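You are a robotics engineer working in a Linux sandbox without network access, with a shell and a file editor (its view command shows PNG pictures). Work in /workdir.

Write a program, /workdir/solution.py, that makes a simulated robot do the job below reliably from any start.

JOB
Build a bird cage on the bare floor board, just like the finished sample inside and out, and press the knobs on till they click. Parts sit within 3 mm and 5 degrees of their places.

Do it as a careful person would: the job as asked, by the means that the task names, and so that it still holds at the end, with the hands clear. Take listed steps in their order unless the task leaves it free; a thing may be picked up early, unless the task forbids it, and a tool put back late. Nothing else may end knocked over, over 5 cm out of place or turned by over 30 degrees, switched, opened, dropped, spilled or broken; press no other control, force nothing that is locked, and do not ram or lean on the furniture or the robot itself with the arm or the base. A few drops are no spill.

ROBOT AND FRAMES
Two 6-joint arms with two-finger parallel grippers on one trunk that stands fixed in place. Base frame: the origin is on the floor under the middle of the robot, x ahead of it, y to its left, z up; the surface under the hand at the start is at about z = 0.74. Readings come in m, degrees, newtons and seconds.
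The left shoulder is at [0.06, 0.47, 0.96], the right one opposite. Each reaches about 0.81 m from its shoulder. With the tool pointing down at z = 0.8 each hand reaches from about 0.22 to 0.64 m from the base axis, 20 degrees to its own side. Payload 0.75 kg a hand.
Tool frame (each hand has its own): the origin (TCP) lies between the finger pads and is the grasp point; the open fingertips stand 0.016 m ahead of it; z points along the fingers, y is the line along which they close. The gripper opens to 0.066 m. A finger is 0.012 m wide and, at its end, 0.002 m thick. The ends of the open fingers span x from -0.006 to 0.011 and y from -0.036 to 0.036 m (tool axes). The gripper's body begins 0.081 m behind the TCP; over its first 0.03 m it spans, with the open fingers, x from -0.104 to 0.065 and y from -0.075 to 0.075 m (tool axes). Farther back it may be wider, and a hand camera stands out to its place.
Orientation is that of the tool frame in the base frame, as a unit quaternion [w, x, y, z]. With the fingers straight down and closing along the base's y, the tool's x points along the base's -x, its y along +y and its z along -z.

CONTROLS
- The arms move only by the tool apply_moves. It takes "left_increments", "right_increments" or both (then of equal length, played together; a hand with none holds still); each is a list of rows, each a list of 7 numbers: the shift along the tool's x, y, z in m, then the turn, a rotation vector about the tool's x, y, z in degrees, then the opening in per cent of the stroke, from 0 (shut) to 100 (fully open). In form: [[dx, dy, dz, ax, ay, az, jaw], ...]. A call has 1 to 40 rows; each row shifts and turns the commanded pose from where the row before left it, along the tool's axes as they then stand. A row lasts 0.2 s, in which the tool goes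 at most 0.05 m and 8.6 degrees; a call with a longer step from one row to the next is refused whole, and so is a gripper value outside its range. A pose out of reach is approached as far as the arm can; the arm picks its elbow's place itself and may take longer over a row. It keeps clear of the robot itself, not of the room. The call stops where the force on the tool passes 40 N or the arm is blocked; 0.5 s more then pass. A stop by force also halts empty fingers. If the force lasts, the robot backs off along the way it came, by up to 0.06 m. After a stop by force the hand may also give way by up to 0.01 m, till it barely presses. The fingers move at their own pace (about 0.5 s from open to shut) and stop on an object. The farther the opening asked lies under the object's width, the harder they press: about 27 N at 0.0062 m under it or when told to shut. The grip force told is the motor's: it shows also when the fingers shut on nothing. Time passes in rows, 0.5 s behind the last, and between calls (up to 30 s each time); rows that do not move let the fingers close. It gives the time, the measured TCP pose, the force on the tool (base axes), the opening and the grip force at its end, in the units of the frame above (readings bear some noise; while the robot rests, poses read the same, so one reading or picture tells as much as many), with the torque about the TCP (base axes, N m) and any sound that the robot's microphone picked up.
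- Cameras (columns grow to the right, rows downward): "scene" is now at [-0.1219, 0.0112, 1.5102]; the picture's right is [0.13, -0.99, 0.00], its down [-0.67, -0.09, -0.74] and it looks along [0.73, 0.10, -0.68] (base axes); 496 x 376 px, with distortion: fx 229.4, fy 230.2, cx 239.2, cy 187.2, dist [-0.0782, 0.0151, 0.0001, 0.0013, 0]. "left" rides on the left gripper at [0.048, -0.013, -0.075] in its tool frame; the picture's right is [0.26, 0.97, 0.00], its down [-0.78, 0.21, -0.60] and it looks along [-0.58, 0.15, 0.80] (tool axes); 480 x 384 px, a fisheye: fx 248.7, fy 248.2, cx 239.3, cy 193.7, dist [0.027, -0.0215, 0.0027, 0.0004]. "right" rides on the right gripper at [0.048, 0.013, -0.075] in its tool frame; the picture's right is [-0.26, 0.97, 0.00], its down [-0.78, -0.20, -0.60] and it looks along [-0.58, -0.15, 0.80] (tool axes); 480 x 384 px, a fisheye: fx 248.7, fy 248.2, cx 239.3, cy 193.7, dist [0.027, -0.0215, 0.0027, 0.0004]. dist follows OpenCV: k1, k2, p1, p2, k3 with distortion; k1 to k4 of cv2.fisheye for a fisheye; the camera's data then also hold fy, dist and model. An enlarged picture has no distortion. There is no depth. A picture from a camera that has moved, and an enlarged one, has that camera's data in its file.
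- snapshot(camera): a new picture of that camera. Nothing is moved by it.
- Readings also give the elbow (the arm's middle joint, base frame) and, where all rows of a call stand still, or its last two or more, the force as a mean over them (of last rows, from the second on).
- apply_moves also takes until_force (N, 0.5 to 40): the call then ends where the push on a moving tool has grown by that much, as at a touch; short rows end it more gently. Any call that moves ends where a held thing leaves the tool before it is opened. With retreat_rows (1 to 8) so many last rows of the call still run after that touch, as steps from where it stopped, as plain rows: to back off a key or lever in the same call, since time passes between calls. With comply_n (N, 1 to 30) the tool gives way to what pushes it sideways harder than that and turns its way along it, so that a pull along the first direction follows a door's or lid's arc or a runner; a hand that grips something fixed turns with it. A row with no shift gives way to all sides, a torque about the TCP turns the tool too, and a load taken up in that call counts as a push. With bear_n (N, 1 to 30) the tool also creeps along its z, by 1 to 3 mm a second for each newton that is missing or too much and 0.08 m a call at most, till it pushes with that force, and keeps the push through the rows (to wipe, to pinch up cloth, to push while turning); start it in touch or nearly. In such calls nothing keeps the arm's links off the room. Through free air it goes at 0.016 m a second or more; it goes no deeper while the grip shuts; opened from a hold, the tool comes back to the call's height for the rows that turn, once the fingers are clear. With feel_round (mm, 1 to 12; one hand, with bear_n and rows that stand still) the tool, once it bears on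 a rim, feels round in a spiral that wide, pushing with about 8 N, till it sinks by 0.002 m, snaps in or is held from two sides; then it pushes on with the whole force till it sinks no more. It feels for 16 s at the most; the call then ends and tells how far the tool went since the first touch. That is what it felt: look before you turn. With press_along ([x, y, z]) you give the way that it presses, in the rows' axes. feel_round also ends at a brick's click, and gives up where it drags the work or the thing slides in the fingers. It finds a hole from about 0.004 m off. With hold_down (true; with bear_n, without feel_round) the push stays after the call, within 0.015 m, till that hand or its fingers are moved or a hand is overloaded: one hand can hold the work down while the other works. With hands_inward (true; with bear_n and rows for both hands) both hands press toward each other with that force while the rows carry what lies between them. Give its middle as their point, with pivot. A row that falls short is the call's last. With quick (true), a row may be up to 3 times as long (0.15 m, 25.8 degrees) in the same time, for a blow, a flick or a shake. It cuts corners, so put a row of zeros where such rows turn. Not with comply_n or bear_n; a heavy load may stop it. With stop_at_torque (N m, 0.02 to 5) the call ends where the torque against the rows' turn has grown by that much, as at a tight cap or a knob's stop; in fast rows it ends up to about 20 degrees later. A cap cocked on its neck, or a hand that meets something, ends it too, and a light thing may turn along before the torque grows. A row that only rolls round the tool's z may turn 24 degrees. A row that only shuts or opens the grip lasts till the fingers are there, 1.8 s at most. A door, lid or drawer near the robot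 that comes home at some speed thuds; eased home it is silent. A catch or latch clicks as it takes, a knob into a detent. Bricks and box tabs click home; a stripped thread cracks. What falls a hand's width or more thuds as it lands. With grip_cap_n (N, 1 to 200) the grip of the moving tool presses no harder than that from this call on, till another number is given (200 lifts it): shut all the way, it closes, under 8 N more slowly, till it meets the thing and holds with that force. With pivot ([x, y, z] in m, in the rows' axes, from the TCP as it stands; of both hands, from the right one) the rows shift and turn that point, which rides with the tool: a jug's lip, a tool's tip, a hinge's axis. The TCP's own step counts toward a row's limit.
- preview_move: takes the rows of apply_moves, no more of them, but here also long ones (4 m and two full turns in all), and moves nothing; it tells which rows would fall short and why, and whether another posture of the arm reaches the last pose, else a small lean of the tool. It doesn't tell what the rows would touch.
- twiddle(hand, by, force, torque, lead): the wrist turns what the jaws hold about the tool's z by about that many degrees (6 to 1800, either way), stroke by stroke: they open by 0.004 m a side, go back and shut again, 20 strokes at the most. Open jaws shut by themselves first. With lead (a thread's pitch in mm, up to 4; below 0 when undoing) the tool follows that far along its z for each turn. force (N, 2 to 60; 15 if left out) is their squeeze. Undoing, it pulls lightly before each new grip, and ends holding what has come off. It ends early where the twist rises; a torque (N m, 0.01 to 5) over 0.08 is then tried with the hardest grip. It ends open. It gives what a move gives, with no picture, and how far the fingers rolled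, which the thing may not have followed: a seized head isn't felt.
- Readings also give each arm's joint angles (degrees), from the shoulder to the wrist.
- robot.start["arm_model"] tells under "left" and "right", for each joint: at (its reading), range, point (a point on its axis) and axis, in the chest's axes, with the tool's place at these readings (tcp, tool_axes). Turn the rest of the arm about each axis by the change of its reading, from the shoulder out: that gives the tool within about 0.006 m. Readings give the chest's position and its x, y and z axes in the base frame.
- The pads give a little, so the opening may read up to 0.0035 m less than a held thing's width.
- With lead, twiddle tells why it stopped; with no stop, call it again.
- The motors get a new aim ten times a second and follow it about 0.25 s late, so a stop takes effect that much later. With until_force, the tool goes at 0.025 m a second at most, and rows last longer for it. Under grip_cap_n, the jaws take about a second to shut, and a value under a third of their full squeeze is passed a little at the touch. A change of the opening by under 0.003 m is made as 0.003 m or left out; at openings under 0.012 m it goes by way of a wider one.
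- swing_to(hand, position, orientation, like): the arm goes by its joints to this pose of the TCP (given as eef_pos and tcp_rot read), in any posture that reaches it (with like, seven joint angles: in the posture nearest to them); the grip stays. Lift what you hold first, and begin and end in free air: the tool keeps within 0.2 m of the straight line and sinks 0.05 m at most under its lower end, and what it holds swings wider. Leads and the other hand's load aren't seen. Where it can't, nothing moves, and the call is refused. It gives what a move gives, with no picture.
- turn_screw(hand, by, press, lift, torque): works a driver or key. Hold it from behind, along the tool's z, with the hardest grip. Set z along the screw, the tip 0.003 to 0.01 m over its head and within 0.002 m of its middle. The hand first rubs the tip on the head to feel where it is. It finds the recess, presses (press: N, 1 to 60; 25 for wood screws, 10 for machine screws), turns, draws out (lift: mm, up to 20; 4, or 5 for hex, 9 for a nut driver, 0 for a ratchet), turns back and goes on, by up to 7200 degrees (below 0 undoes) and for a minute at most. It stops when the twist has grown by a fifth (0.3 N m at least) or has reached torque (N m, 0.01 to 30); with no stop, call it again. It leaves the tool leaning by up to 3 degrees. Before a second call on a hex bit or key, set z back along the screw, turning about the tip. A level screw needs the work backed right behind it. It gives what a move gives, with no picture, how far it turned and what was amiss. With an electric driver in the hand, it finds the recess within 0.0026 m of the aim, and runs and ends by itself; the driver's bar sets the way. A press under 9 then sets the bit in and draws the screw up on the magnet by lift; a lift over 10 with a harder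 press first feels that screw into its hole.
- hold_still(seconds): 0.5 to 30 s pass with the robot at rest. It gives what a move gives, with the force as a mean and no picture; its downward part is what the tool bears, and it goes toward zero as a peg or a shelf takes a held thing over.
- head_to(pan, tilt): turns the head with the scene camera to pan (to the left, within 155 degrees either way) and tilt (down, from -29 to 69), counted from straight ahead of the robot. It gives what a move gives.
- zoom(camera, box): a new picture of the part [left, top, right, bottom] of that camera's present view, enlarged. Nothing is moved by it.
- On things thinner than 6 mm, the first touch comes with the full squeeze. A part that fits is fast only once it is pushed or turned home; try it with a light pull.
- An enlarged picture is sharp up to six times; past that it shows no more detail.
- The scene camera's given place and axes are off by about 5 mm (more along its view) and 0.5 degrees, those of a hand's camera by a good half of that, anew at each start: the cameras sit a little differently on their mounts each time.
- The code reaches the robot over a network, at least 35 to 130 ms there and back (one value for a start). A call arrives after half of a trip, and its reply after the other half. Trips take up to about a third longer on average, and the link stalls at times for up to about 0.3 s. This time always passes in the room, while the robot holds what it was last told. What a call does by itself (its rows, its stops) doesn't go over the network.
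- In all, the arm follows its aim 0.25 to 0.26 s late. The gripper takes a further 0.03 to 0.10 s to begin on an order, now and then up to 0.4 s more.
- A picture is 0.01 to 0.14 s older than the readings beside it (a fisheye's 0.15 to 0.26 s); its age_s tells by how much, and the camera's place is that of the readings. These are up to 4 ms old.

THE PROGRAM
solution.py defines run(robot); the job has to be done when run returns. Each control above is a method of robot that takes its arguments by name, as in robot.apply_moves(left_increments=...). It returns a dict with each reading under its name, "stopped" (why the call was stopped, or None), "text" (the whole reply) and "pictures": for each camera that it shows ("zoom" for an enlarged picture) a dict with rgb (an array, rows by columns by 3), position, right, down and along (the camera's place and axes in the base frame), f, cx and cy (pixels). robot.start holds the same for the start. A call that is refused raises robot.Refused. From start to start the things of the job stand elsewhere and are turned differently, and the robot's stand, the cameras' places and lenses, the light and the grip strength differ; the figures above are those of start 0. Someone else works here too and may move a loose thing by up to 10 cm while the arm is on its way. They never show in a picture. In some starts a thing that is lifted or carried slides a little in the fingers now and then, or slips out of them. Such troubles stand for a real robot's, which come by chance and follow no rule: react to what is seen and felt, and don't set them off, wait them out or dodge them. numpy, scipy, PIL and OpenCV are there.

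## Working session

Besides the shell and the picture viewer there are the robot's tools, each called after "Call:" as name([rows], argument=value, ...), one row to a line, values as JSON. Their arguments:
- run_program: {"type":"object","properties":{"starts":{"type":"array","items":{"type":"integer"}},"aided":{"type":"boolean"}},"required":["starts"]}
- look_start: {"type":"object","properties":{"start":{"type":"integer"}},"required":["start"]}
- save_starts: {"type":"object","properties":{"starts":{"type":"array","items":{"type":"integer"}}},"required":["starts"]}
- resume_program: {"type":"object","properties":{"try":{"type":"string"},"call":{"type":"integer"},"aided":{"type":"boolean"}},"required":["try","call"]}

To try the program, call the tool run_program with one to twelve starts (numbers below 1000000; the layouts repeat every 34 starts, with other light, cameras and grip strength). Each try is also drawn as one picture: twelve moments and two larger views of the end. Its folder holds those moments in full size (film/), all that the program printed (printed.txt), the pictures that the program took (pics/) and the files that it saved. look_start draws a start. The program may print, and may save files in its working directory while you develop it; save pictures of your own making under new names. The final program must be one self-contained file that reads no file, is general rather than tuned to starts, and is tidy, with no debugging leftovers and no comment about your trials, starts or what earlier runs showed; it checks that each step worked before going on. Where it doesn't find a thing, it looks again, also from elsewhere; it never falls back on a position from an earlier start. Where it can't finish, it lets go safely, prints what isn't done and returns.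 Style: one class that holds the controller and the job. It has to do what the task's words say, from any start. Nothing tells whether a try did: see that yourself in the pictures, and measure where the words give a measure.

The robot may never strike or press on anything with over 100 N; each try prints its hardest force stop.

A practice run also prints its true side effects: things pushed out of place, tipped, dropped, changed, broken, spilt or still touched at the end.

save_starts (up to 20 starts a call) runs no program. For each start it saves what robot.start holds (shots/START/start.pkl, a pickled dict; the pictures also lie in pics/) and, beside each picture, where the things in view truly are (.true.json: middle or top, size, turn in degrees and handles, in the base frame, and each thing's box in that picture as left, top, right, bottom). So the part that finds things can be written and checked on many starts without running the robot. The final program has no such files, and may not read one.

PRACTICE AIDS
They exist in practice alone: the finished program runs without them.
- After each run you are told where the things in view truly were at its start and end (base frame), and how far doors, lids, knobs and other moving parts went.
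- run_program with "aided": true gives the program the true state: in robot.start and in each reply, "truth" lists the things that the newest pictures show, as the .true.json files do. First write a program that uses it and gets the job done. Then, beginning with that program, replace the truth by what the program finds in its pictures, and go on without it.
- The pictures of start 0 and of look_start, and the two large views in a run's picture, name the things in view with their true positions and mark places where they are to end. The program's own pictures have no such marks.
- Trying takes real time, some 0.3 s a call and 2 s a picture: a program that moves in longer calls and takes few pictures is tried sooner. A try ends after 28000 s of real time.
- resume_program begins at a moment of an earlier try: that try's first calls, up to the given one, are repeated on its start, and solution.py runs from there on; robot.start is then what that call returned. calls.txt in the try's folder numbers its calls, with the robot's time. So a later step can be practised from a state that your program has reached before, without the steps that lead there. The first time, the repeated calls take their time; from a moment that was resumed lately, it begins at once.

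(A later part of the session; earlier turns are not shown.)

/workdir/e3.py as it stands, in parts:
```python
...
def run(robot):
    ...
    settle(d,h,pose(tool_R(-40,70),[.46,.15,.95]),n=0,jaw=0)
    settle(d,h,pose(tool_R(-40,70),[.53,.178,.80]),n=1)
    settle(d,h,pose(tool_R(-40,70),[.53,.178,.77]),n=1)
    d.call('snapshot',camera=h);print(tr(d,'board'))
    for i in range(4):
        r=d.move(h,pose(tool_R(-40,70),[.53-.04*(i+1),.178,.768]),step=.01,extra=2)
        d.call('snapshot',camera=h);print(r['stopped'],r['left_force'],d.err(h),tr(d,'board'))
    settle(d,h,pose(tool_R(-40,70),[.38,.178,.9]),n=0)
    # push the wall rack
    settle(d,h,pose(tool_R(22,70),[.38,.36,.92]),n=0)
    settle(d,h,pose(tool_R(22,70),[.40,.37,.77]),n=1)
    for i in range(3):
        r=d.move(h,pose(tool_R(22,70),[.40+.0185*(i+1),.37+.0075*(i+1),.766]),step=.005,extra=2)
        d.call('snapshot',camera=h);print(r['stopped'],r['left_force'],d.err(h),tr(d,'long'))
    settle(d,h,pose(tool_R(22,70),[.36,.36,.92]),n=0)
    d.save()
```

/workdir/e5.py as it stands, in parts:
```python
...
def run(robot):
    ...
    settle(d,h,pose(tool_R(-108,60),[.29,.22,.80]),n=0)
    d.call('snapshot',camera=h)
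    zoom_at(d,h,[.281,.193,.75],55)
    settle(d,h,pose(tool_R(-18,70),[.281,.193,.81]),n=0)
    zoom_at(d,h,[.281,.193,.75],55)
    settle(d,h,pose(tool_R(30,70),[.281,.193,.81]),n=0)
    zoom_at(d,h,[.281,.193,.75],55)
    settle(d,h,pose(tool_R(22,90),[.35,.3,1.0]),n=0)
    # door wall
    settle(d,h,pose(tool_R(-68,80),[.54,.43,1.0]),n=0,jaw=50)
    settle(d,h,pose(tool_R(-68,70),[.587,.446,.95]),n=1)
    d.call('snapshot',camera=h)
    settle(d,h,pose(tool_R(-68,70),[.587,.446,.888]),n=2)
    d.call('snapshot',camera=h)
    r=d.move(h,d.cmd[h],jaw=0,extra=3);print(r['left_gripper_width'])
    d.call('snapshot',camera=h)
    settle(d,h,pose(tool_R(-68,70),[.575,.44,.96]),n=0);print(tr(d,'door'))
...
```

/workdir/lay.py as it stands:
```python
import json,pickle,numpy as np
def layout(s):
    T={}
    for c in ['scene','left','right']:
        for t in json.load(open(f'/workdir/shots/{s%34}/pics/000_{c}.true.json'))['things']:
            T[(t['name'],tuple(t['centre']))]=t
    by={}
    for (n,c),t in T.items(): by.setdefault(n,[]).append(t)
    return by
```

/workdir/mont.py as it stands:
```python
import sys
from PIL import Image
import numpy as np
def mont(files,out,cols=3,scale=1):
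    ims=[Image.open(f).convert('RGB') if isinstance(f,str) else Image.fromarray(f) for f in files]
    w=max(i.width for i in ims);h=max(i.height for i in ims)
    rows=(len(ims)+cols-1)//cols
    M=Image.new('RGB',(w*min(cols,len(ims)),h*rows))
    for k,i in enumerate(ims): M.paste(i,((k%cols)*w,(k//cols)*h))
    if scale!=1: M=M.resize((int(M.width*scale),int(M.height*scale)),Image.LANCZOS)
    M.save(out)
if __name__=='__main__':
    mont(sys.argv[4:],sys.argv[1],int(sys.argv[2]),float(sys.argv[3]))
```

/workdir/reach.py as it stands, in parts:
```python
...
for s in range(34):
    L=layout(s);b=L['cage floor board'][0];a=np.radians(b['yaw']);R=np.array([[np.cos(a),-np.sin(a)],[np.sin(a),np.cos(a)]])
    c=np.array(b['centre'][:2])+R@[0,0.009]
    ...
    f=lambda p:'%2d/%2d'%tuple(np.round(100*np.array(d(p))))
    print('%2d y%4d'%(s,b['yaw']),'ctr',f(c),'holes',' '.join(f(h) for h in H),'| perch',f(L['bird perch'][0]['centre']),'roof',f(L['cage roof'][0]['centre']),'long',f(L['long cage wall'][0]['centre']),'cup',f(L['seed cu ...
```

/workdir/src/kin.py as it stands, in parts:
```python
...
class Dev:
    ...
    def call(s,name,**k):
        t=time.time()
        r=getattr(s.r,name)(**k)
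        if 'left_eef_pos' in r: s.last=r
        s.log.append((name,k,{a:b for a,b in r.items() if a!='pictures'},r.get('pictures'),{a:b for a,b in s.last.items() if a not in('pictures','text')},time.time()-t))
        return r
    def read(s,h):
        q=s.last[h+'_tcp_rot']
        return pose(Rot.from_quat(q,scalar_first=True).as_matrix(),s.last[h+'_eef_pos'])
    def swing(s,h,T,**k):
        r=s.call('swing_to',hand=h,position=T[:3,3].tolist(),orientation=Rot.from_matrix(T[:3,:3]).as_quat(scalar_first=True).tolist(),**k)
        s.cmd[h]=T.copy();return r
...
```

View /workdir/v/m.png

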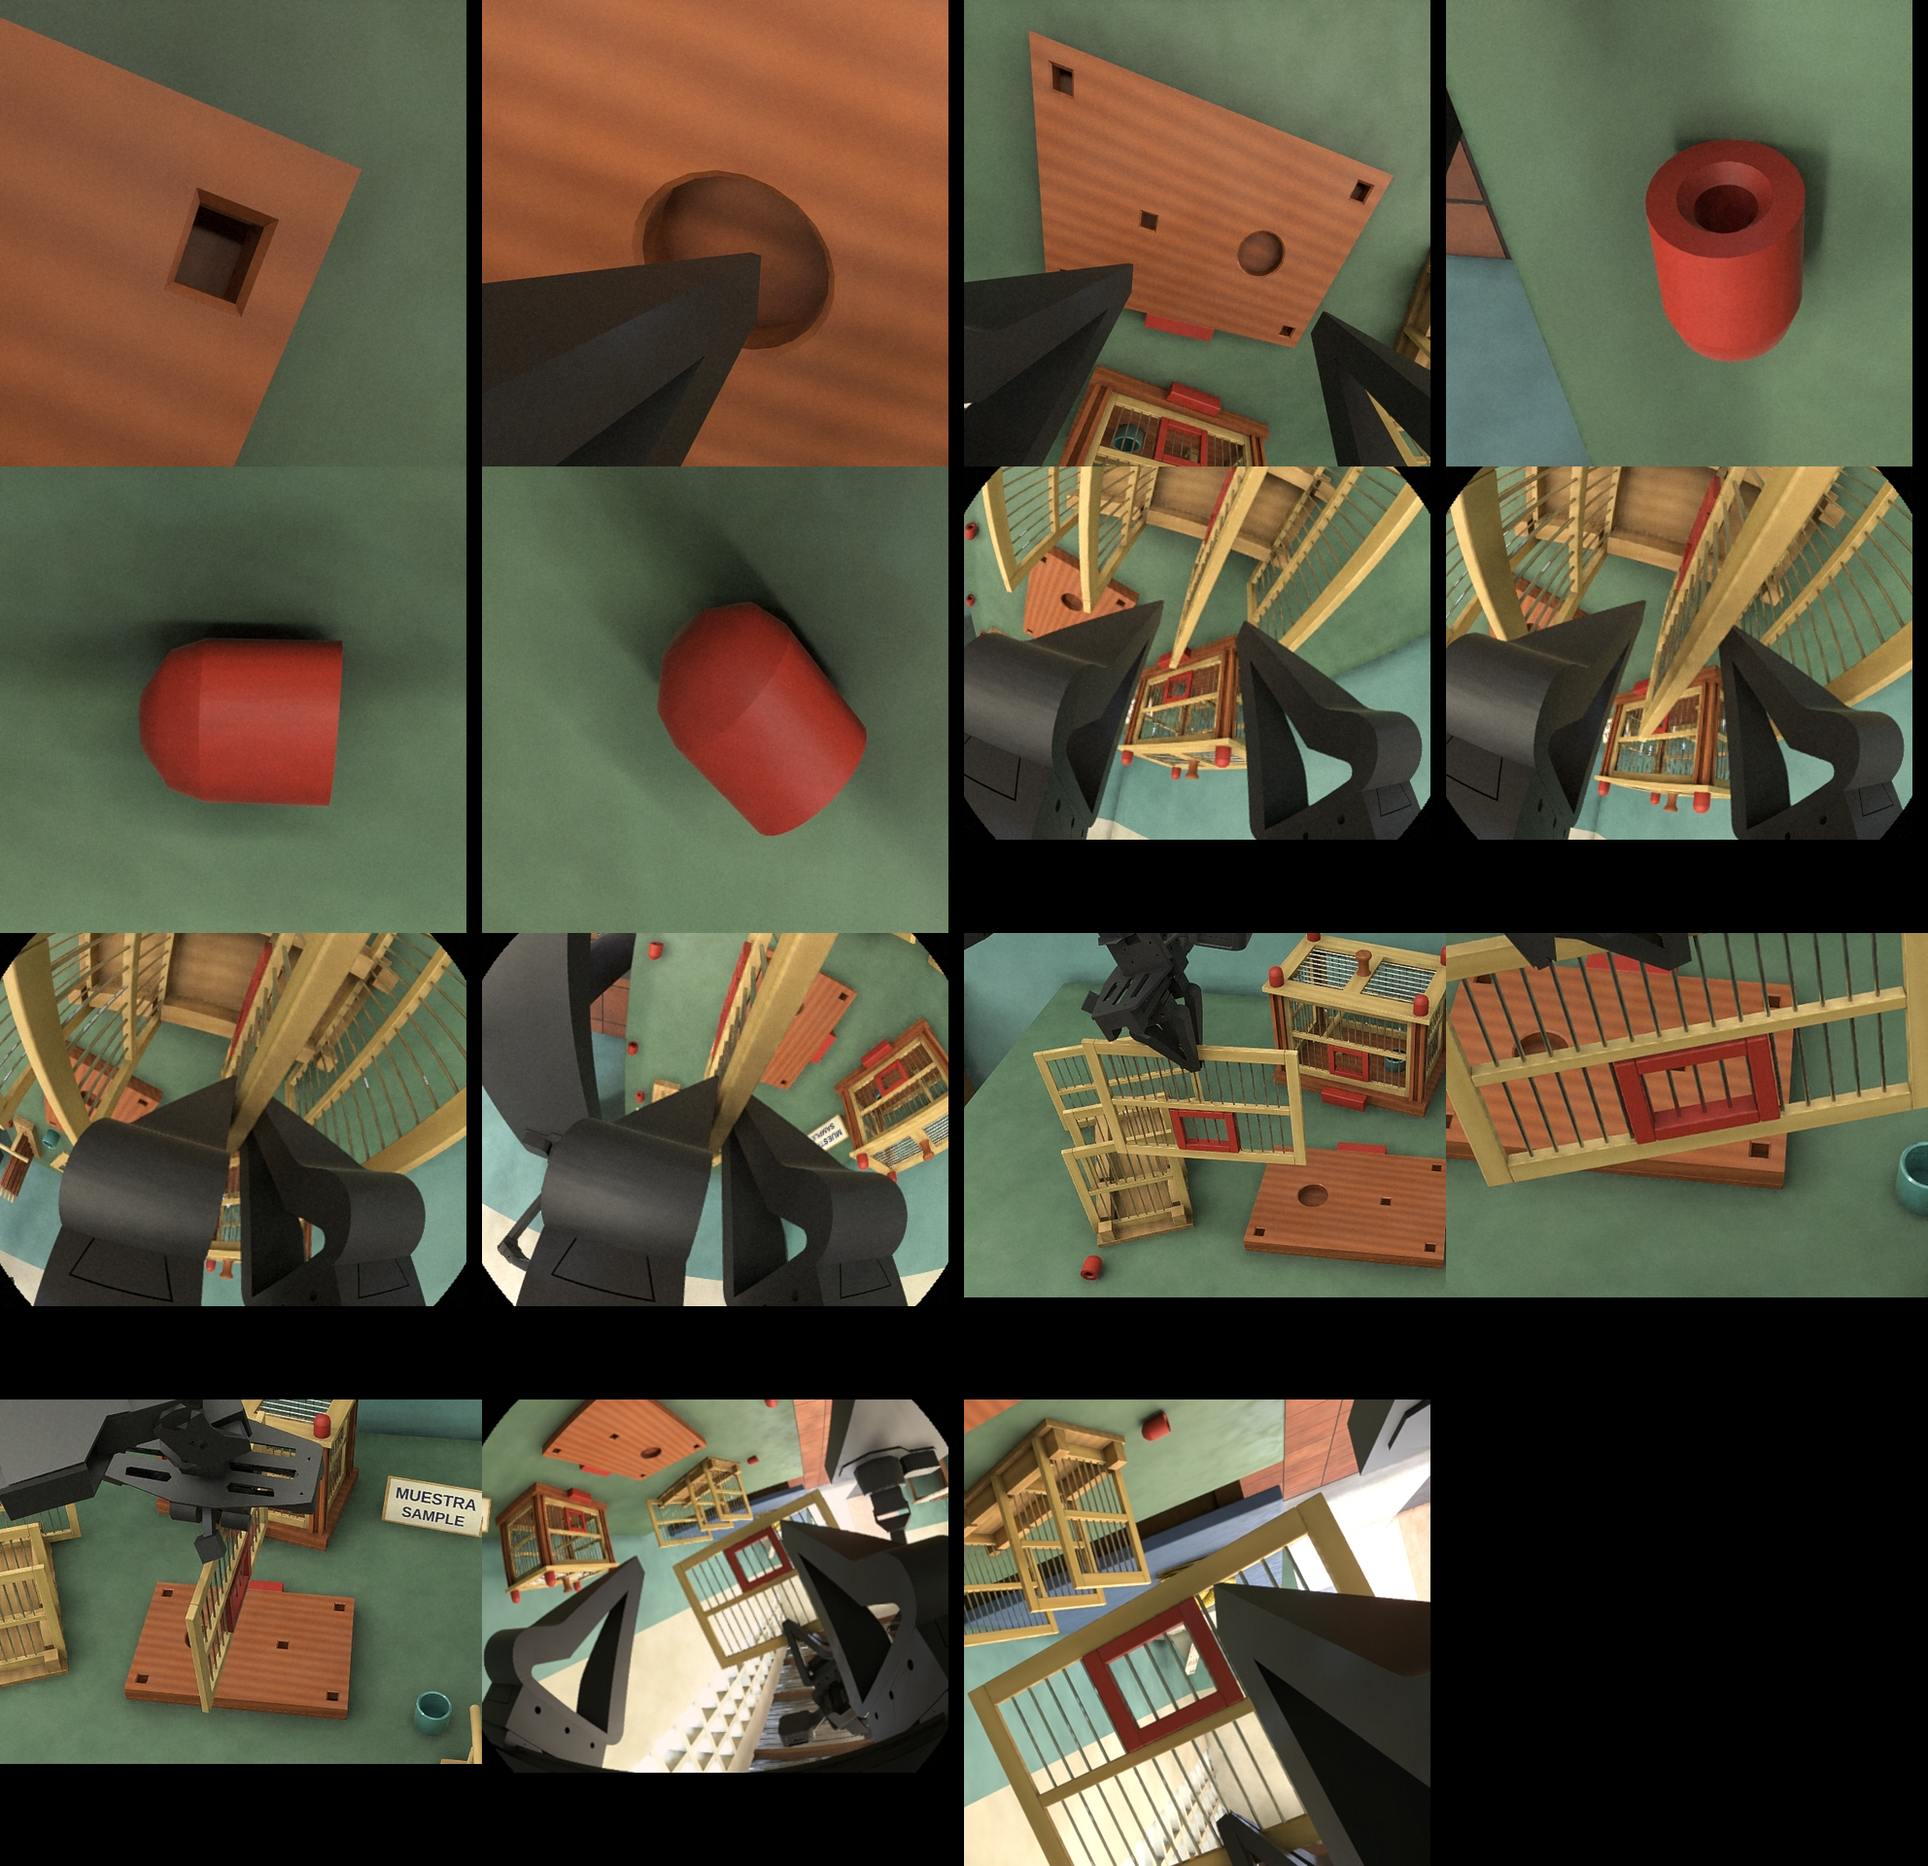

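```bash
cd /workdir; cat > src/a_geom.py <<'E'
import itertools
from types import SimpleNamespace

import cv2
import numpy as np
from scipy import ndimage
from scipy.spatial import ConvexHull
from scipy.spatial.transform import Rotation

MM = 1e-3
DEG = np.pi / 180
UP = np.array([0.0, 0.0, 1.0])


# ---------------------------------------------------------------- geometry

def rot(vector):
    return cv2.Rodrigues(np.asarray(vector, float))[0]


def rotvec(matrix):
    return Rotation.from_matrix(matrix[:3, :3]).as_rotvec()


def pose(place=(0, 0, 0), turn=None):
    T = np.eye(4)
    T[:3, 3] = place
    if turn is not None:
        T[:3, :3] = turn[:3, :3]
    return T


def shift(x=0.0, y=0.0, z=0.0):
    return pose((x, y, z))


def about(axis, degrees):
    """The turn about axis 0, 1 or 2 as a pose."""
    T = np.eye(4)
    i, j = (axis + 1) % 3, (axis + 2) % 3
    T[i, i] = T[j, j] = np.cos(degrees * DEG)
    T[j, i] = np.sin(degrees * DEG)
    T[i, j] = -T[j, i]
    return T


def flat(x, y, z, yaw):
    return shift(x, y, z) @ about(2, yaw)


def inv(T):
    return pose(-T[:3, :3].T @ T[:3, 3], T[:3, :3].T)


def apply(T, points):
    return np.asarray(points, float) @ T[:3, :3].T + T[:3, 3]


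def nudged(T, twist):
    """T shifted, and turned about its own origin, along the axes it is given in."""
    return pose(T[:3, 3] + twist[:3], rot(twist[3:]) @ T[:3, :3])


def difference(A, B):
    """The twist that takes B to A."""
    return np.r_[A[:3, 3] - B[:3, 3], rotvec(A[:3, :3] @ B[:3, :3].T)]


def between(A, B, part):
    return nudged(A, part * difference(B, A))


def heading(vector):
    return np.arctan2(vector[1], vector[0]) / DEG


def wrap(angle, period=360.0):
    return (angle + period / 2) % period - period / 2


def unit(vectors):
    return vectors / (np.linalg.norm(vectors, axis=-1, keepdims=True) + 1e-12)


def spread(place, turn, axes=np.eye(3)):
    """Root of a pose's covariance, from deviations in mm and degrees along the given axes."""
    S = np.zeros((6, 6))
    S[:3, :3] = axes[:3, :3] * (np.ones(3) * place * MM)
    S[3:, 3:] = axes[:3, :3] * (np.ones(3) * turn * DEG)
    return S[:, np.any(S != 0, axis=0)]


E
cat > src/b_shapes.py <<'E'
# ---------------------------------------------------------------- the kit's shapes (mm)

ANY, GREEN, BROWN, PALE, RED, TEAL, DARK = range(7)
TABLE_Z = 0.74
SOCKETS = [(108, 66), (-108, 66), (-108, -66), (108, -66)]
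PERCH_SOCKET, RECESS = (-44, 0), (53, 0)
TENON, POST_HEIGHT, PEG_TOP, WALL_HEIGHT, ROOF_THICKNESS = 13, 150, 174, 149, 8
KNOB_RADIUS, KNOB_LENGTH = 10.5, 27


def piece(points, stuff, tone=1.0, cut=False):
    """A convex piece of a thing; with cut, a hollow in it."""
    points = np.asarray(points, float) * MM
    hull = ConvexHull(points)
    normals = hull.equations[:, :3]
    edges = [np.r_[points[np.delete(hull.simplices[i], k)].ravel(), normals[i], normals[j]]
             for i, others in enumerate(hull.neighbors) for k, j in enumerate(others)
             if j > i and normals[i] @ normals[j] < 0.9999]
    low, high = points.min(0), points.max(0)
    return SimpleNamespace(planes=np.unique(hull.equations.round(7), axis=0), edges=np.reshape(edges, (-1, 4, 3)),
                           stuff=stuff, tone=tone, cut=cut, low=low, high=high, middle=(low + high) / 2,
                           radius=np.linalg.norm(high - low) / 2)


def block(xs, ys, zs, stuff, **more):
    xs, ys = [(-s, s) if np.isscalar(s) else s for s in (xs, ys)]
    return piece(list(itertools.product(xs, ys, zs)), stuff, **more)


def turned(profile, stuff, at=(0, 0), sides=24, frame=np.eye(4), **more):
    """A round (or, with 4 sides, square) piece from its (half width, height) profile."""
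    angles = (np.arange(sides) + 0.5) * 2 * np.pi / sides
    grow = np.sqrt(2) if sides == 4 else 1.0
    return piece(apply(frame, [(at[0] + r * grow * np.cos(a), at[1] + r * grow * np.sin(a), z)
                               for r, z in profile for a in angles]), stuff, **more)


def hollow(at, half, depth, stuff, sides=4, tone=0.3, lead=1.5):
    return [turned([(half + lead, 0.01), (half, -1.5)], stuff, at, sides, tone=0.7, cut=True),
            turned([(half, -1.49), (half, -depth)], stuff, at, sides, tone=tone, cut=True)]


def wall_shape(half, door=False):
    inner = half - 14
    pieces = [block(xs, 3, (0, WALL_HEIGHT), PALE) for xs in ((-half, -inner), (inner, half))]
    pieces += [block(inner, 3, zs, PALE) for zs in ((0, 14), (70, 78), (135, WALL_HEIGHT))]
    if door:
        pieces += [block(xs, 5, (14, 70), RED) for xs in ((-31, -23), (23, 31))]
        pieces += [block(23, 5, zs, RED) for zs in ((14, 22), (62, 70))]
    return pieces


def kit_shapes():
    board = [block(125, 83, (-20, 0), BROWN), block(35, (-105, -83), (-18, -2), RED)]
    for at in SOCKETS + [PERCH_SOCKET]:
        board += hollow(at, 6, 14, BROWN)
    board += hollow(RECESS, 20, 10, BROWN, sides=24, tone=0.5)
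    strips = ((-10, -3.5), (3.5, 10))
    post = [block(5.5, 5.5, (-TENON, POST_HEIGHT), BROWN, tone=0.7),
            turned([(4, POST_HEIGHT), (4, PEG_TOP - 3), (2.5, PEG_TOP)], PALE)]
    post += [block(xs, ys, (0, POST_HEIGHT), BROWN) for xs in strips for ys in strips]
    perch = [block(5.5, 5.5, (-TENON, 62), PALE), block(10, 10, (0, 4), PALE),
             turned([(5, -50), (5, 50)], PALE, (0, 65), frame=about(0, 90))]
    cup = [turned([(19, 0), (19, 32)], TEAL), turned([(16, 3), (16, 32.01)], TEAL, tone=0.6, cut=True)]
    knob = [turned([(KNOB_RADIUS, 0), (KNOB_RADIUS, 18), (9.3, 22), (5.7, 25.5), (1, KNOB_LENGTH)], RED),
            turned([(6.3, -0.01), (4.2, 2)], RED, tone=0.8, cut=True),
            turned([(4.2, 1.99), (4.2, 16)], RED, tone=0.3, cut=True)]
    top = (-ROOF_THICKNESS, 0)
    roof = [block(125, ys, top, PALE) for ys in ((-83, -53), (53, 83))]
    roof += [block(xs, 53, top, PALE) for xs in ((-125, -100), (-12, 12), (100, 125))]
    roof += [turned([(9, 0), (7, 22)], BROWN), turned([(7, 22), (11, 27), (11, 31), (8, 33)], BROWN)]
    roof += [turned([(6.5, 0.01), (4.7, -ROOF_THICKNESS)], ANY, at, tone=0.4, cut=True) for at in SOCKETS]
    post_rack = [block(125, 25, (-20, 0), PALE, tone=0.9)]
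    wall_rack = [block(55, 130, (-8, 0), PALE, tone=0.8)]
    for xs in ((-52, -38), (38, 52)):
        wall_rack += [block(xs, ys, (0, 22), PALE, tone=0.8)
                      for ys in ((-125, -109), (-101, -39), (-31, 31), (39, 101), (109, 125))]
    return {"board": board, "post": post, "perch": perch, "cup": cup, "knob": knob, "roof": roof,
            "short wall": wall_shape(62), "long wall": wall_shape(102), "door wall": wall_shape(102, True),
            "post rack": post_rack, "wall rack": wall_rack}


SHAPES = kit_shapes()


def frame(name, local=np.eye(4), parent=None, kind=None):
    """A pose that may ride on another one and may have a shape."""
    return SimpleNamespace(name=name, local=local.copy(), parent=parent, kind=kind, pieces=SHAPES.get(kind, []))


def world(thing):
    return thing.local if thing.parent is None else world(thing.parent) @ thing.local


def put(thing, T):
    thing.local = T.copy() if thing.parent is None else inv(world(thing.parent)) @ T


def attach(thing, parent):
    T = world(thing)
    thing.parent = parent
    put(thing, T)


def rides_on(thing, other):
    return thing is not None and (thing is other or rides_on(thing.parent, other))


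E
cat > src/c_vision.py <<'E'
# ---------------------------------------------------------------- fitting shapes to pictures

# The hue of each stuff as (log red/green, log blue/green), and its deviations.
HUES = {GREEN: ((-0.20, -0.25), (0.10, 0.12)), BROWN: ((0.66, -0.48), (0.14, 0.16)),
        PALE: ((0.20, -0.60), (0.11, 0.16)), RED: ((1.25, -0.10), (0.28, 0.16)), TEAL: ((-0.60, -0.02), (0.25, 0.10)),
        DARK: ((0.0, 0.0), (0.12, 0.12))}


def project(lens, points):
    """Pixels of points that are given in the camera's frame."""
    x, y, z = np.atleast_2d(points).T
    k = lens.get("dist")
    if lens.get("model") == "fisheye":
        r = np.hypot(x, y) + 1e-12
        t = np.arctan2(r, z)
        gain = t * (1 + k[0] * t ** 2 + k[1] * t ** 4 + k[2] * t ** 6 + k[3] * t ** 8) / r
        x, y = x * gain, y * gain
    else:
        x, y = x / np.maximum(z, 1e-3), y / np.maximum(z, 1e-3)
        if lens.get("model") == "radial":
            r = x * x + y * y
            gain = 1 + k[0] * r + k[1] * r * r
            x, y = (x * gain + 2 * k[2] * x * y + k[3] * (r + 2 * x * x),
                    y * gain + k[2] * (r + 2 * y * y) + 2 * k[3] * x * y)
    return np.stack([lens["f"] * x + lens["cx"], lens.get("fy", lens["f"]) * y + lens["cy"]], 1)


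def pixels(view, points):
    return project(view.lens, apply(inv(world(view.camera)), np.atleast_2d(points)))


def likeness(colours):
    """How well each colour goes with each stuff, from 0 to 1, along a new last axis."""
    logs = np.log(colours + 4.0)
    hue = logs[..., [0, 2]] - logs[..., 1:2]
    out = np.ones(colours.shape[:-1] + (7,), np.float32)
    for stuff, (middle, deviation) in HUES.items():
        out[..., stuff] = 1 / (1 + (np.sum(((hue - middle) / deviation) ** 2, -1) / 4) ** 2)
    out[..., DARK] *= colours.max(-1) < 125
    return out


def cast(things, eye, rays):
    """What rays from the eye meet first: depth, stuff, tone and normal."""
    depth = np.where(rays[:, 2] < -0.05, (TABLE_Z - eye[2]) / np.minimum(rays[:, 2], -0.05), 9.0)
    stuff, tone = np.full(len(rays), ANY), np.ones(len(rays))
    normal, owner = np.tile(UP, (len(rays), 1)), np.full(len(rays), -1)
    depth += 0.02
    for number, thing in enumerate(things):
        T = world(thing)
        start, ways = apply(inv(T), eye), rays @ T[:3, :3]
        for part in thing.pieces:
            towards = part.middle - start
            near = ways @ towards > np.sqrt(max(towards @ towards - part.radius ** 2, 0)) - 1e-9
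            near = np.flatnonzero(near & (owner == number) if part.cut else near | (towards @ towards < part.radius ** 2))
            if not len(near):
                continue
            slope = ways[near] @ part.planes[:, :3].T + 1e-15
            reach = -(part.planes[:, :3] @ start + part.planes[:, 3]) / slope
            ins, outs = np.where(slope < 0, reach, -np.inf), np.where(slope > 0, reach, np.inf)
            enter, leave = ins.max(1), outs.min(1)
            if part.cut:
                hit = (enter < depth[near] + 1e-6) & (depth[near] < leave)
                found, faces = leave[hit], -part.planes[outs[hit].argmin(1), :3]
            else:
                hit = (enter < leave) & (enter > 0) & (enter < depth[near])
                found, faces = enter[hit], part.planes[ins[hit].argmax(1), :3]
            hit = near[hit]
            depth[hit], normal[hit], owner[hit] = found, faces @ T[:3, :3].T, number
            stuff[hit], tone[hit] = part.stuff, part.tone
    return SimpleNamespace(depth=depth, stuff=stuff, tone=tone * (1 + 0.25 * normal[:, 2]), normal=normal, owner=owner)


def outline(view, thing, gap):
    """Points along a thing's edges that face the camera, some pixels apart, with the edges' directions."""
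    T = world(thing)
    eye = apply(inv(T), world(view.camera)[:3, 3])
    ends = []
    for part in thing.pieces:
        a, b, first, second = part.edges.transpose(1, 0, 2)
        facing = [np.sum(n * (eye - a), 1) > 0 for n in (first, second)]
        sharp = np.sum(first * second, 1) < 0.8
        ends.append(part.edges[sharp if part.cut else (facing[0] != facing[1]) | (sharp & facing[0]), :2])
    a, b = np.concatenate(ends).transpose(1, 0, 2)
    ray = (a + b) / 2 - eye
    span = np.linalg.norm(np.cross(b - a, ray), axis=1) / np.sum(ray * ray, 1) * view.lens["f"]
    total = np.cumsum(np.minimum(span, 1500))
    along = np.arange(gap / 2, total[-1], gap)
    edge = np.searchsorted(total, along)
    part = (total[edge] - along) / np.minimum(span[edge], 1500)
    return apply(T, a[edge] + (b - a)[edge] * part[:, None]), unit(b - a)[edge] @ T[:3, :3].T


def edge_marks(view, things, targets, reach, most=700):
    """The targets' visible edge points, each with the picture's edge strength across it."""
    eye = world(view.camera)[:3, 3]
    height, width = view.rgb.shape[:2]
    found = []
    for number, thing in enumerate(targets):
        points, ways = outline(view, thing, 4.0)
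        uv = pixels(view, points)
        ahead = unit(points - eye) @ world(view.camera)[:3, 2] > 0.3
        keep = np.flatnonzero(ahead & np.all((uv > 4) & (uv < (width - 5, height - 5)), 1))
        keep = keep[::1 + len(keep) // (2 * most)]
        found.append((points[keep], ways[keep], np.full(len(keep), number)))
    points, ways, target = map(np.concatenate, zip(*found))
    if not len(points):
        return None
    depth = np.linalg.norm(points - eye, axis=1)
    across = unit(np.cross(points - eye, ways))
    uv = pixels(view, points)
    tangent = unit(pixels(view, points + 1e-5 * ways) - uv)
    normal = tangent[:, ::-1] * (1, -1)
    gain = np.sum((pixels(view, points + 1e-5 * across) - uv) * normal, 1) / 1e-5
    step = across / np.where(np.abs(gain) < 1, 1, gain)[:, None]
    hits = cast(things, eye, unit(np.concatenate([points + k * step for k in (-1.5, 1.5, -0.05, 0.05)]) - eye))
    left, right, inner, outer = [SimpleNamespace(**{key: value[k * len(points):(k + 1) * len(points)]
                                                    for key, value in vars(hits).items()}) for k in range(4)]
    seen = (np.abs(inner.depth - depth) < 0.0015) | (np.abs(outer.depth - depth) < 0.0015)
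    seen &= np.minimum(inner.depth, outer.depth) > depth - 0.0015
    same = left.stuff == right.stuff
    contrast = np.log(right.tone / left.tone)
    seen &= ~same | (np.sum(left.normal * right.normal, 1) < 0.8) | (np.abs(contrast) > 0.2) \
        | (np.abs(left.depth - right.depth) > 0.02)
    keep = np.flatnonzero(seen)
    if not len(keep):
        return None
    offsets = np.arange(-reach - 3, reach + 4)
    line = uv[keep, None] + offsets[:, None] * normal[keep, None]
    profile = sum(cv2.remap(view.rgb, (line + k * tangent[keep, None]).astype(np.float32), None, cv2.INTER_LINEAR,
                            borderMode=cv2.BORDER_REPLICATE) for k in (-1.3, 0, 1.3)) / 3
    change = (profile[:, 2:] - profile[:, :-2]) / (profile[:, 2:] + profile[:, :-2] + 50).mean(2, keepdims=True)
    light = change.mean(2)
    strength = np.sqrt(light ** 2 + 3 * change.var(2))
    like = likeness(profile)
    rows = np.arange(len(keep))
    fits = []
    for side, window in ((left, slice(1, -5)), (right, slice(5, -1))):
        stuff = side.stuff[keep]
        fit = like[rows, :, stuff]
        rival = like[rows, :, np.where(side is left, right.stuff, left.stuff)[keep]]
        fit = np.where((stuff == ANY)[:, None], 1 - 0.8 * rival * (~same[keep, None]), fit)
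        fits.append((fit * (1 - like[:, :, DARK] * (side.tone[keep] > 0.45)[:, None]))[:, window])
    before, peak, after = strength[:, 1:-3], strength[:, 2:-2], strength[:, 3:-1]
    score = np.clip((peak - 0.012) / (peak + 0.03), 0, 1) * (peak >= before) * (peak > after) * fits[0] * fits[1]
    wrong_way = light[:, 2:-2] * contrast[keep, None] < 0
    score *= np.where(same[keep, None], np.where(wrong_way & (np.abs(contrast[keep, None]) > 0.25), 0.15, 0.6), 1.0)
    place = offsets[3:-3] + 0.5 * (after - before) / np.maximum(2 * peak - after - before, 1e-6) * (score > 0)
    hidden = like[:, reach:reach + 7, DARK].max(1) > 0.5
    return SimpleNamespace(view=view, points=points[keep], push=across[keep] * gain[keep, None], uv=uv[keep],
                           normal=normal[keep], target=target[keep], score=score, place=place, hidden=hidden,
                           plain=~same[keep])


def sensitivity(marks, targets, free):
    """Pixels that each mark moves across its edge for one deviation of each free pose."""
    columns = []
    for thing, root in free:
        sign = np.array([float(rides_on(t, thing)) for t in targets])[marks.target] - rides_on(marks.view.camera, thing)
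        lever = marks.points - world(thing)[:3, 3]
        columns.append(sign[:, None] * (np.hstack([marks.push, np.cross(lever, marks.push)]) @ root))
    return np.hstack(columns)


def best_guess(J, score, past, chance):
    """The step, within the deviations, that lays most marks on edges: a narrowing random search."""
    reach = score.shape[1] // 2
    pick = chance.permutation(len(J))[:350]
    J, score = J[pick], score[pick]
    values, axes = np.linalg.eigh(J.T @ J / len(J))
    size = np.sqrt(np.maximum(values, 1e-12))
    axes, size = axes[:, size > 0.4], size[size > 0.4]
    if not len(size):
        return np.zeros(J.shape[1])
    moves, rows = (J @ axes).astype(np.float32), np.arange(len(J)) * (2 * reach + 3)
    tries, blur = 1.3 * chance.standard_normal((2500, len(size))) - past @ axes, max(size.max() / 4, 1.0)
    tries[0] = 0
    while True:
        width = int(2 * blur)
        kernel = -0.5 * (np.arange(-width, width + 1)[None] / blur) ** 2
        field = np.exp(ndimage.grey_dilation(np.log(score + 1e-4), structure=kernel, mode="constant", cval=-9))
        field = np.pad(field, ((0, 0), (1, 1))).ravel()
        at = np.clip(np.rint(tries.astype(np.float32) @ moves.T).astype(int) + reach + 1, 0, 2 * reach + 2)
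        worth = field[rows + at].mean(1) - 0.002 * np.sum((tries + past @ axes) ** 2, 1)
        best = tries[np.argsort(-worth)[:25]]
        if blur <= 0.8:
            return axes @ best[0]
        jitter = chance.standard_normal((1000, len(size))) * np.minimum(blur / size, 0.7)
        tries = np.vstack([best, np.tile(best, (40, 1)) + jitter * chance.uniform(0.2, 1, (1000, 1))])
        blur = max(blur * 0.65, 0.8)


def fit(views, things, targets, free, search=True):
    """Move the free poses, each given with its spread, till the targets' edges lie on those in the pictures."""
    chance = np.random.default_rng(0)
    count = sum(root.shape[1] for _, root in free)
    past, information = np.zeros(count), np.eye(count)
    starts = [(world(thing), world(thing.parent) if thing.parent else np.eye(4)) for thing, _ in free]
    marks = []
    for stage in (["probe", "search"] if search else []) + ["wide", "close"]:
        reach = {"probe": 1, "wide": 7, "close": 4}.get(stage) or reach
        marks = [m for m in (edge_marks(view, things, targets, reach) for view in views) if m]
        if not marks:
            break
        J = np.vstack([sensitivity(m, targets, free) for m in marks])
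        score, place = np.vstack([m.score for m in marks]), np.vstack([m.place for m in marks])
        if stage == "probe":
            reach = int(np.clip(3 * np.percentile(np.linalg.norm(J, axis=1), 80), 5, 90))
            continue
        step = best_guess(J, score, past, chance) if stage == "search" else np.zeros(count)
        group = np.concatenate([k * len(targets) + m.target for k, m in enumerate(marks)])
        share = np.minimum(1, 60 / np.bincount(group)[group])
        rows = np.arange(len(J))
        for blur in {"search": (1.5, 1.0), "wide": (2.5, 1.8, 1.2, 1.0), "close": (1.0, 0.8, 0.7, 0.7)}[stage]:
            nearness = score * np.exp(-0.5 * ((place - (J @ step)[:, None]) / blur) ** 2)
            chosen = nearness.argmax(1)
            weight = nearness[rows, chosen] * share / blur ** 2
            information = J.T @ (J * weight[:, None]) + np.eye(count)
            step = np.linalg.solve(information, J.T @ (weight * place[rows, chosen]) - past)
        past, column = past + step, 0
        for (thing, root), (start, base) in zip(free, starts):
            moved = nudged(start, root @ past[column:column + root.shape[1]])
            thing.local = inv(base) @ moved
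            column += root.shape[1]
    result = SimpleNamespace(marks=marks, match={}, count={}, doubt={}, strain=float(np.abs(past).max(initial=0)))
    covariance, column = np.linalg.inv(information), 0
    for thing, root in free:
        span = slice(column, column + root.shape[1])
        result.doubt[thing.name] = root @ covariance[span, span] @ root.T
        column = span.stop
    for number, thing in enumerate(targets):
        hits = [((m.score > 0.12) & (np.abs(m.place) < 1.3)).any(1)[(m.target == number) & ~m.hidden] for m in marks]
        hits = np.concatenate(hits + [np.zeros(0)])
        result.count[thing.name], result.match[thing.name] = len(hits), hits.sum() / (len(hits) + 3)
    return result


E
cat > dev.py <<'E'
import pickle,sys,time,glob,json
for f in ['a_geom','b_shapes','c_vision']: exec(open(f'/workdir/src/{f}.py').read())
from lay import layout
from mont import mont
np.set_printoptions(precision=2,suppress=True,linewidth=200)
def cam_T(p): return pose(p['position'],Rotation.from_matrix(np.array([p['right'],p['down'],p['along']],float).T).as_matrix())
def tcp(r,h): return pose(r[h+'_eef_pos'],Rotation.from_quat(r[h+'_tcp_rot'],scalar_first=True).as_matrix())
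def truth_things(s):
    L=layout(s);T={}
    def F(t,dz): return flat(t['centre'][0],t['centre'][1],dz,t['yaw'])
    T['board']=frame('board',F(L['cage floor board'][0],.76)@shift(0,.011),kind='board')
    P=L['cage post'];c=np.mean([t['centre'] for t in P+L['bird perch']],0);yaw=heading(np.array(P[3]['centre'])-L['bird perch'][0]['centre'])
    R=T['post rack']=frame('post rack',flat(c[0],c[1],.76,yaw),kind='post rack')
    T['perch']=frame('perch',shift(-.1),R,'perch')
    for i in range(4): T[f'post{i}']=frame(f'post{i}',shift(-.05+.05*i),R,'post')
    W=L['short cage wall']+L['cage door wall']+L['long cage wall'];c=np.mean([t['centre'] for t in W],0);yaw=heading(np.array(W[3]['centre'])-W[0]['centre'])-90
    R=T['wall rack']=frame('wall rack',flat(c[0],c[1],.748,yaw),kind='wall rack')
    for i,k in enumerate(['short wall','short wall','door wall','long wall']): T[f'wall{i}']=frame(f'wall{i}',shift(0,-.105+.07*i),R,k)
    T['roof']=frame('roof',F(L['cage roof'][0],.74+ROOF_THICKNESS*MM),kind='roof')
    T['cup']=frame('cup',F(L['seed cup'][0],.74),kind='cup')
    for i,t in enumerate(L['corner knob']): T[f'knob{i}']=frame(f'knob{i}',F(t,.7505)@about(1,90)@shift(0,0,-.0135),kind='knob')
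    return T
def mkview(p,cam,gain=(1,1,1)): return SimpleNamespace(lens=p,camera=cam,rgb=(p['rgb']*np.array(gain)).astype(np.float32))
def draw(view,things,targets,scale=2,reach=4):
    im=cv2.resize(view.lens['rgb'],None,fx=scale,fy=scale,interpolation=cv2.INTER_CUBIC)
    m=edge_marks(view,things,targets,reach,most=3000)
    if m:
        ok=((m.score>.12)&(np.abs(m.place)<1.3)).any(1)
        for p,o,h in zip(m.uv,ok,m.hidden):
            c=(p+.5)*scale-.5
            cv2.circle(im,(int(c[0]*16),int(c[1]*16)),18,(0,255,255) if o else (90,90,255) if h else (255,0,255),-1,cv2.LINE_AA,4)
    return im
def pics(run):
    "[(camera, picture, readings)]"
    out=[]
    for name,k,r,P,last,t in pickle.load(open(f'/workdir/runs/{run}/log.pkl','rb')):
        if P: out.append((k['camera'],list(P.values())[0],last))
    return out
E
cat > t1.py <<'E'
exec(open('dev.py').read())
T=truth_things(0);things=list(T.values());ims=[]
P=pics('009_start0')[:5]+pics('006_start0')[:6]
for i in (0,1,3,4,5,8,9,10):
    c,p,r=P[i]
    if i in(0,3,5,9): 
        hand=frame('hand',tcp(r,c));cam=frame('cam',inv(tcp(r,c))@cam_T(p),hand);sp=spread(5,3)
    else: sp=spread(.5,.2)
    v=mkview(p,cam);t=time.time()
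    tg=[T['board']] if i<5 else [T[k] for k in ['board','roof','post rack','post0','post1','post2','post3','perch','cup']]
    R=fit([v],things,tg,[(hand,sp)])
    e=difference(world(hand),tcp(r,c));print(i,'%.2fs'%(time.time()-t),e[:3]/MM,e[3:]/DEG,{k:round(x,2) for k,x in R.match.items()})
    ims.append(draw(v,things,tg,1))
mont(ims,'v/m.png',4)
E
python3 t1.py
```

```text
0 0.07s [-0.14  1.41 -3.93] [0.19 0.56 2.75] {'board': np.float64(0.67)}
1 0.05s [ 0.16  1.03 -4.3 ] [0.09 0.46 2.84] {'board': np.float64(0.59)}
3 0.05s [ 1.25  4.4  -6.85] [1.05 0.2  3.52] {'board': np.float64(0.65)}
4 0.04s [ 1.04  4.11 -7.08] [0.86 0.33 3.47] {'board': np.float64(0.48)}
5 0.13s [-2.24  8.36  6.65] [ 1.11 -2.44 -5.1 ] {'board': np.float64(0.7), 'roof': np.float64(0.77), 'post rack': np.float64(0.15), 'post0': np.float64(0.49), 'post1': np.float64(0.7), 'post2': np.float64(0.73), 'post3': np.float64(0.82), 'perch': np.float64(0.8), 'cup': np.float64(0.61)}
8 0.10s [-2.99  8.58  5.81] [ 0.92 -2.35 -5.04] {'board': np.float64(0.0), 'roof': np.float64(0.0), 'post rack': np.float64(0.0), 'post0': np.float64(0.61), 'post1': np.float64(0.52), 'post2': np.float64(0.0), 'post3': np.float64(0.0), 'perch': np.float64(0.76), 'cup': np.float64(0.0)}
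9 0.06s [-1.69  2.84  8.53] [ 1.08 -2.65 -4.71] {'board': np.float64(0.0), 'roof': np.float64(0.76), 'post rack': np.float64(0.0), 'post0': np.float64(0.0), 'post1': np.float64(0.0), 'post2': np.float64(0.0), 'post3': np.float64(0.0), 'perch': np.float64(0.0), 'cup': np.float64(0.0)}
10 0.05s [-1.87  2.76  7.95] [ 1.02 -2.58 -4.75] {'board': np.float64(0.0), 'roof': np.float64(0.77), 'post rack': np.float64(0.0), 'post0': np.float64(0.0), 'post1': np.float64(0.0), 'post2': np.float64(0.0), 'post3': np.float64(0.0), 'perch': np.float64(0.0), 'cup': np.float64(0.0)}
```

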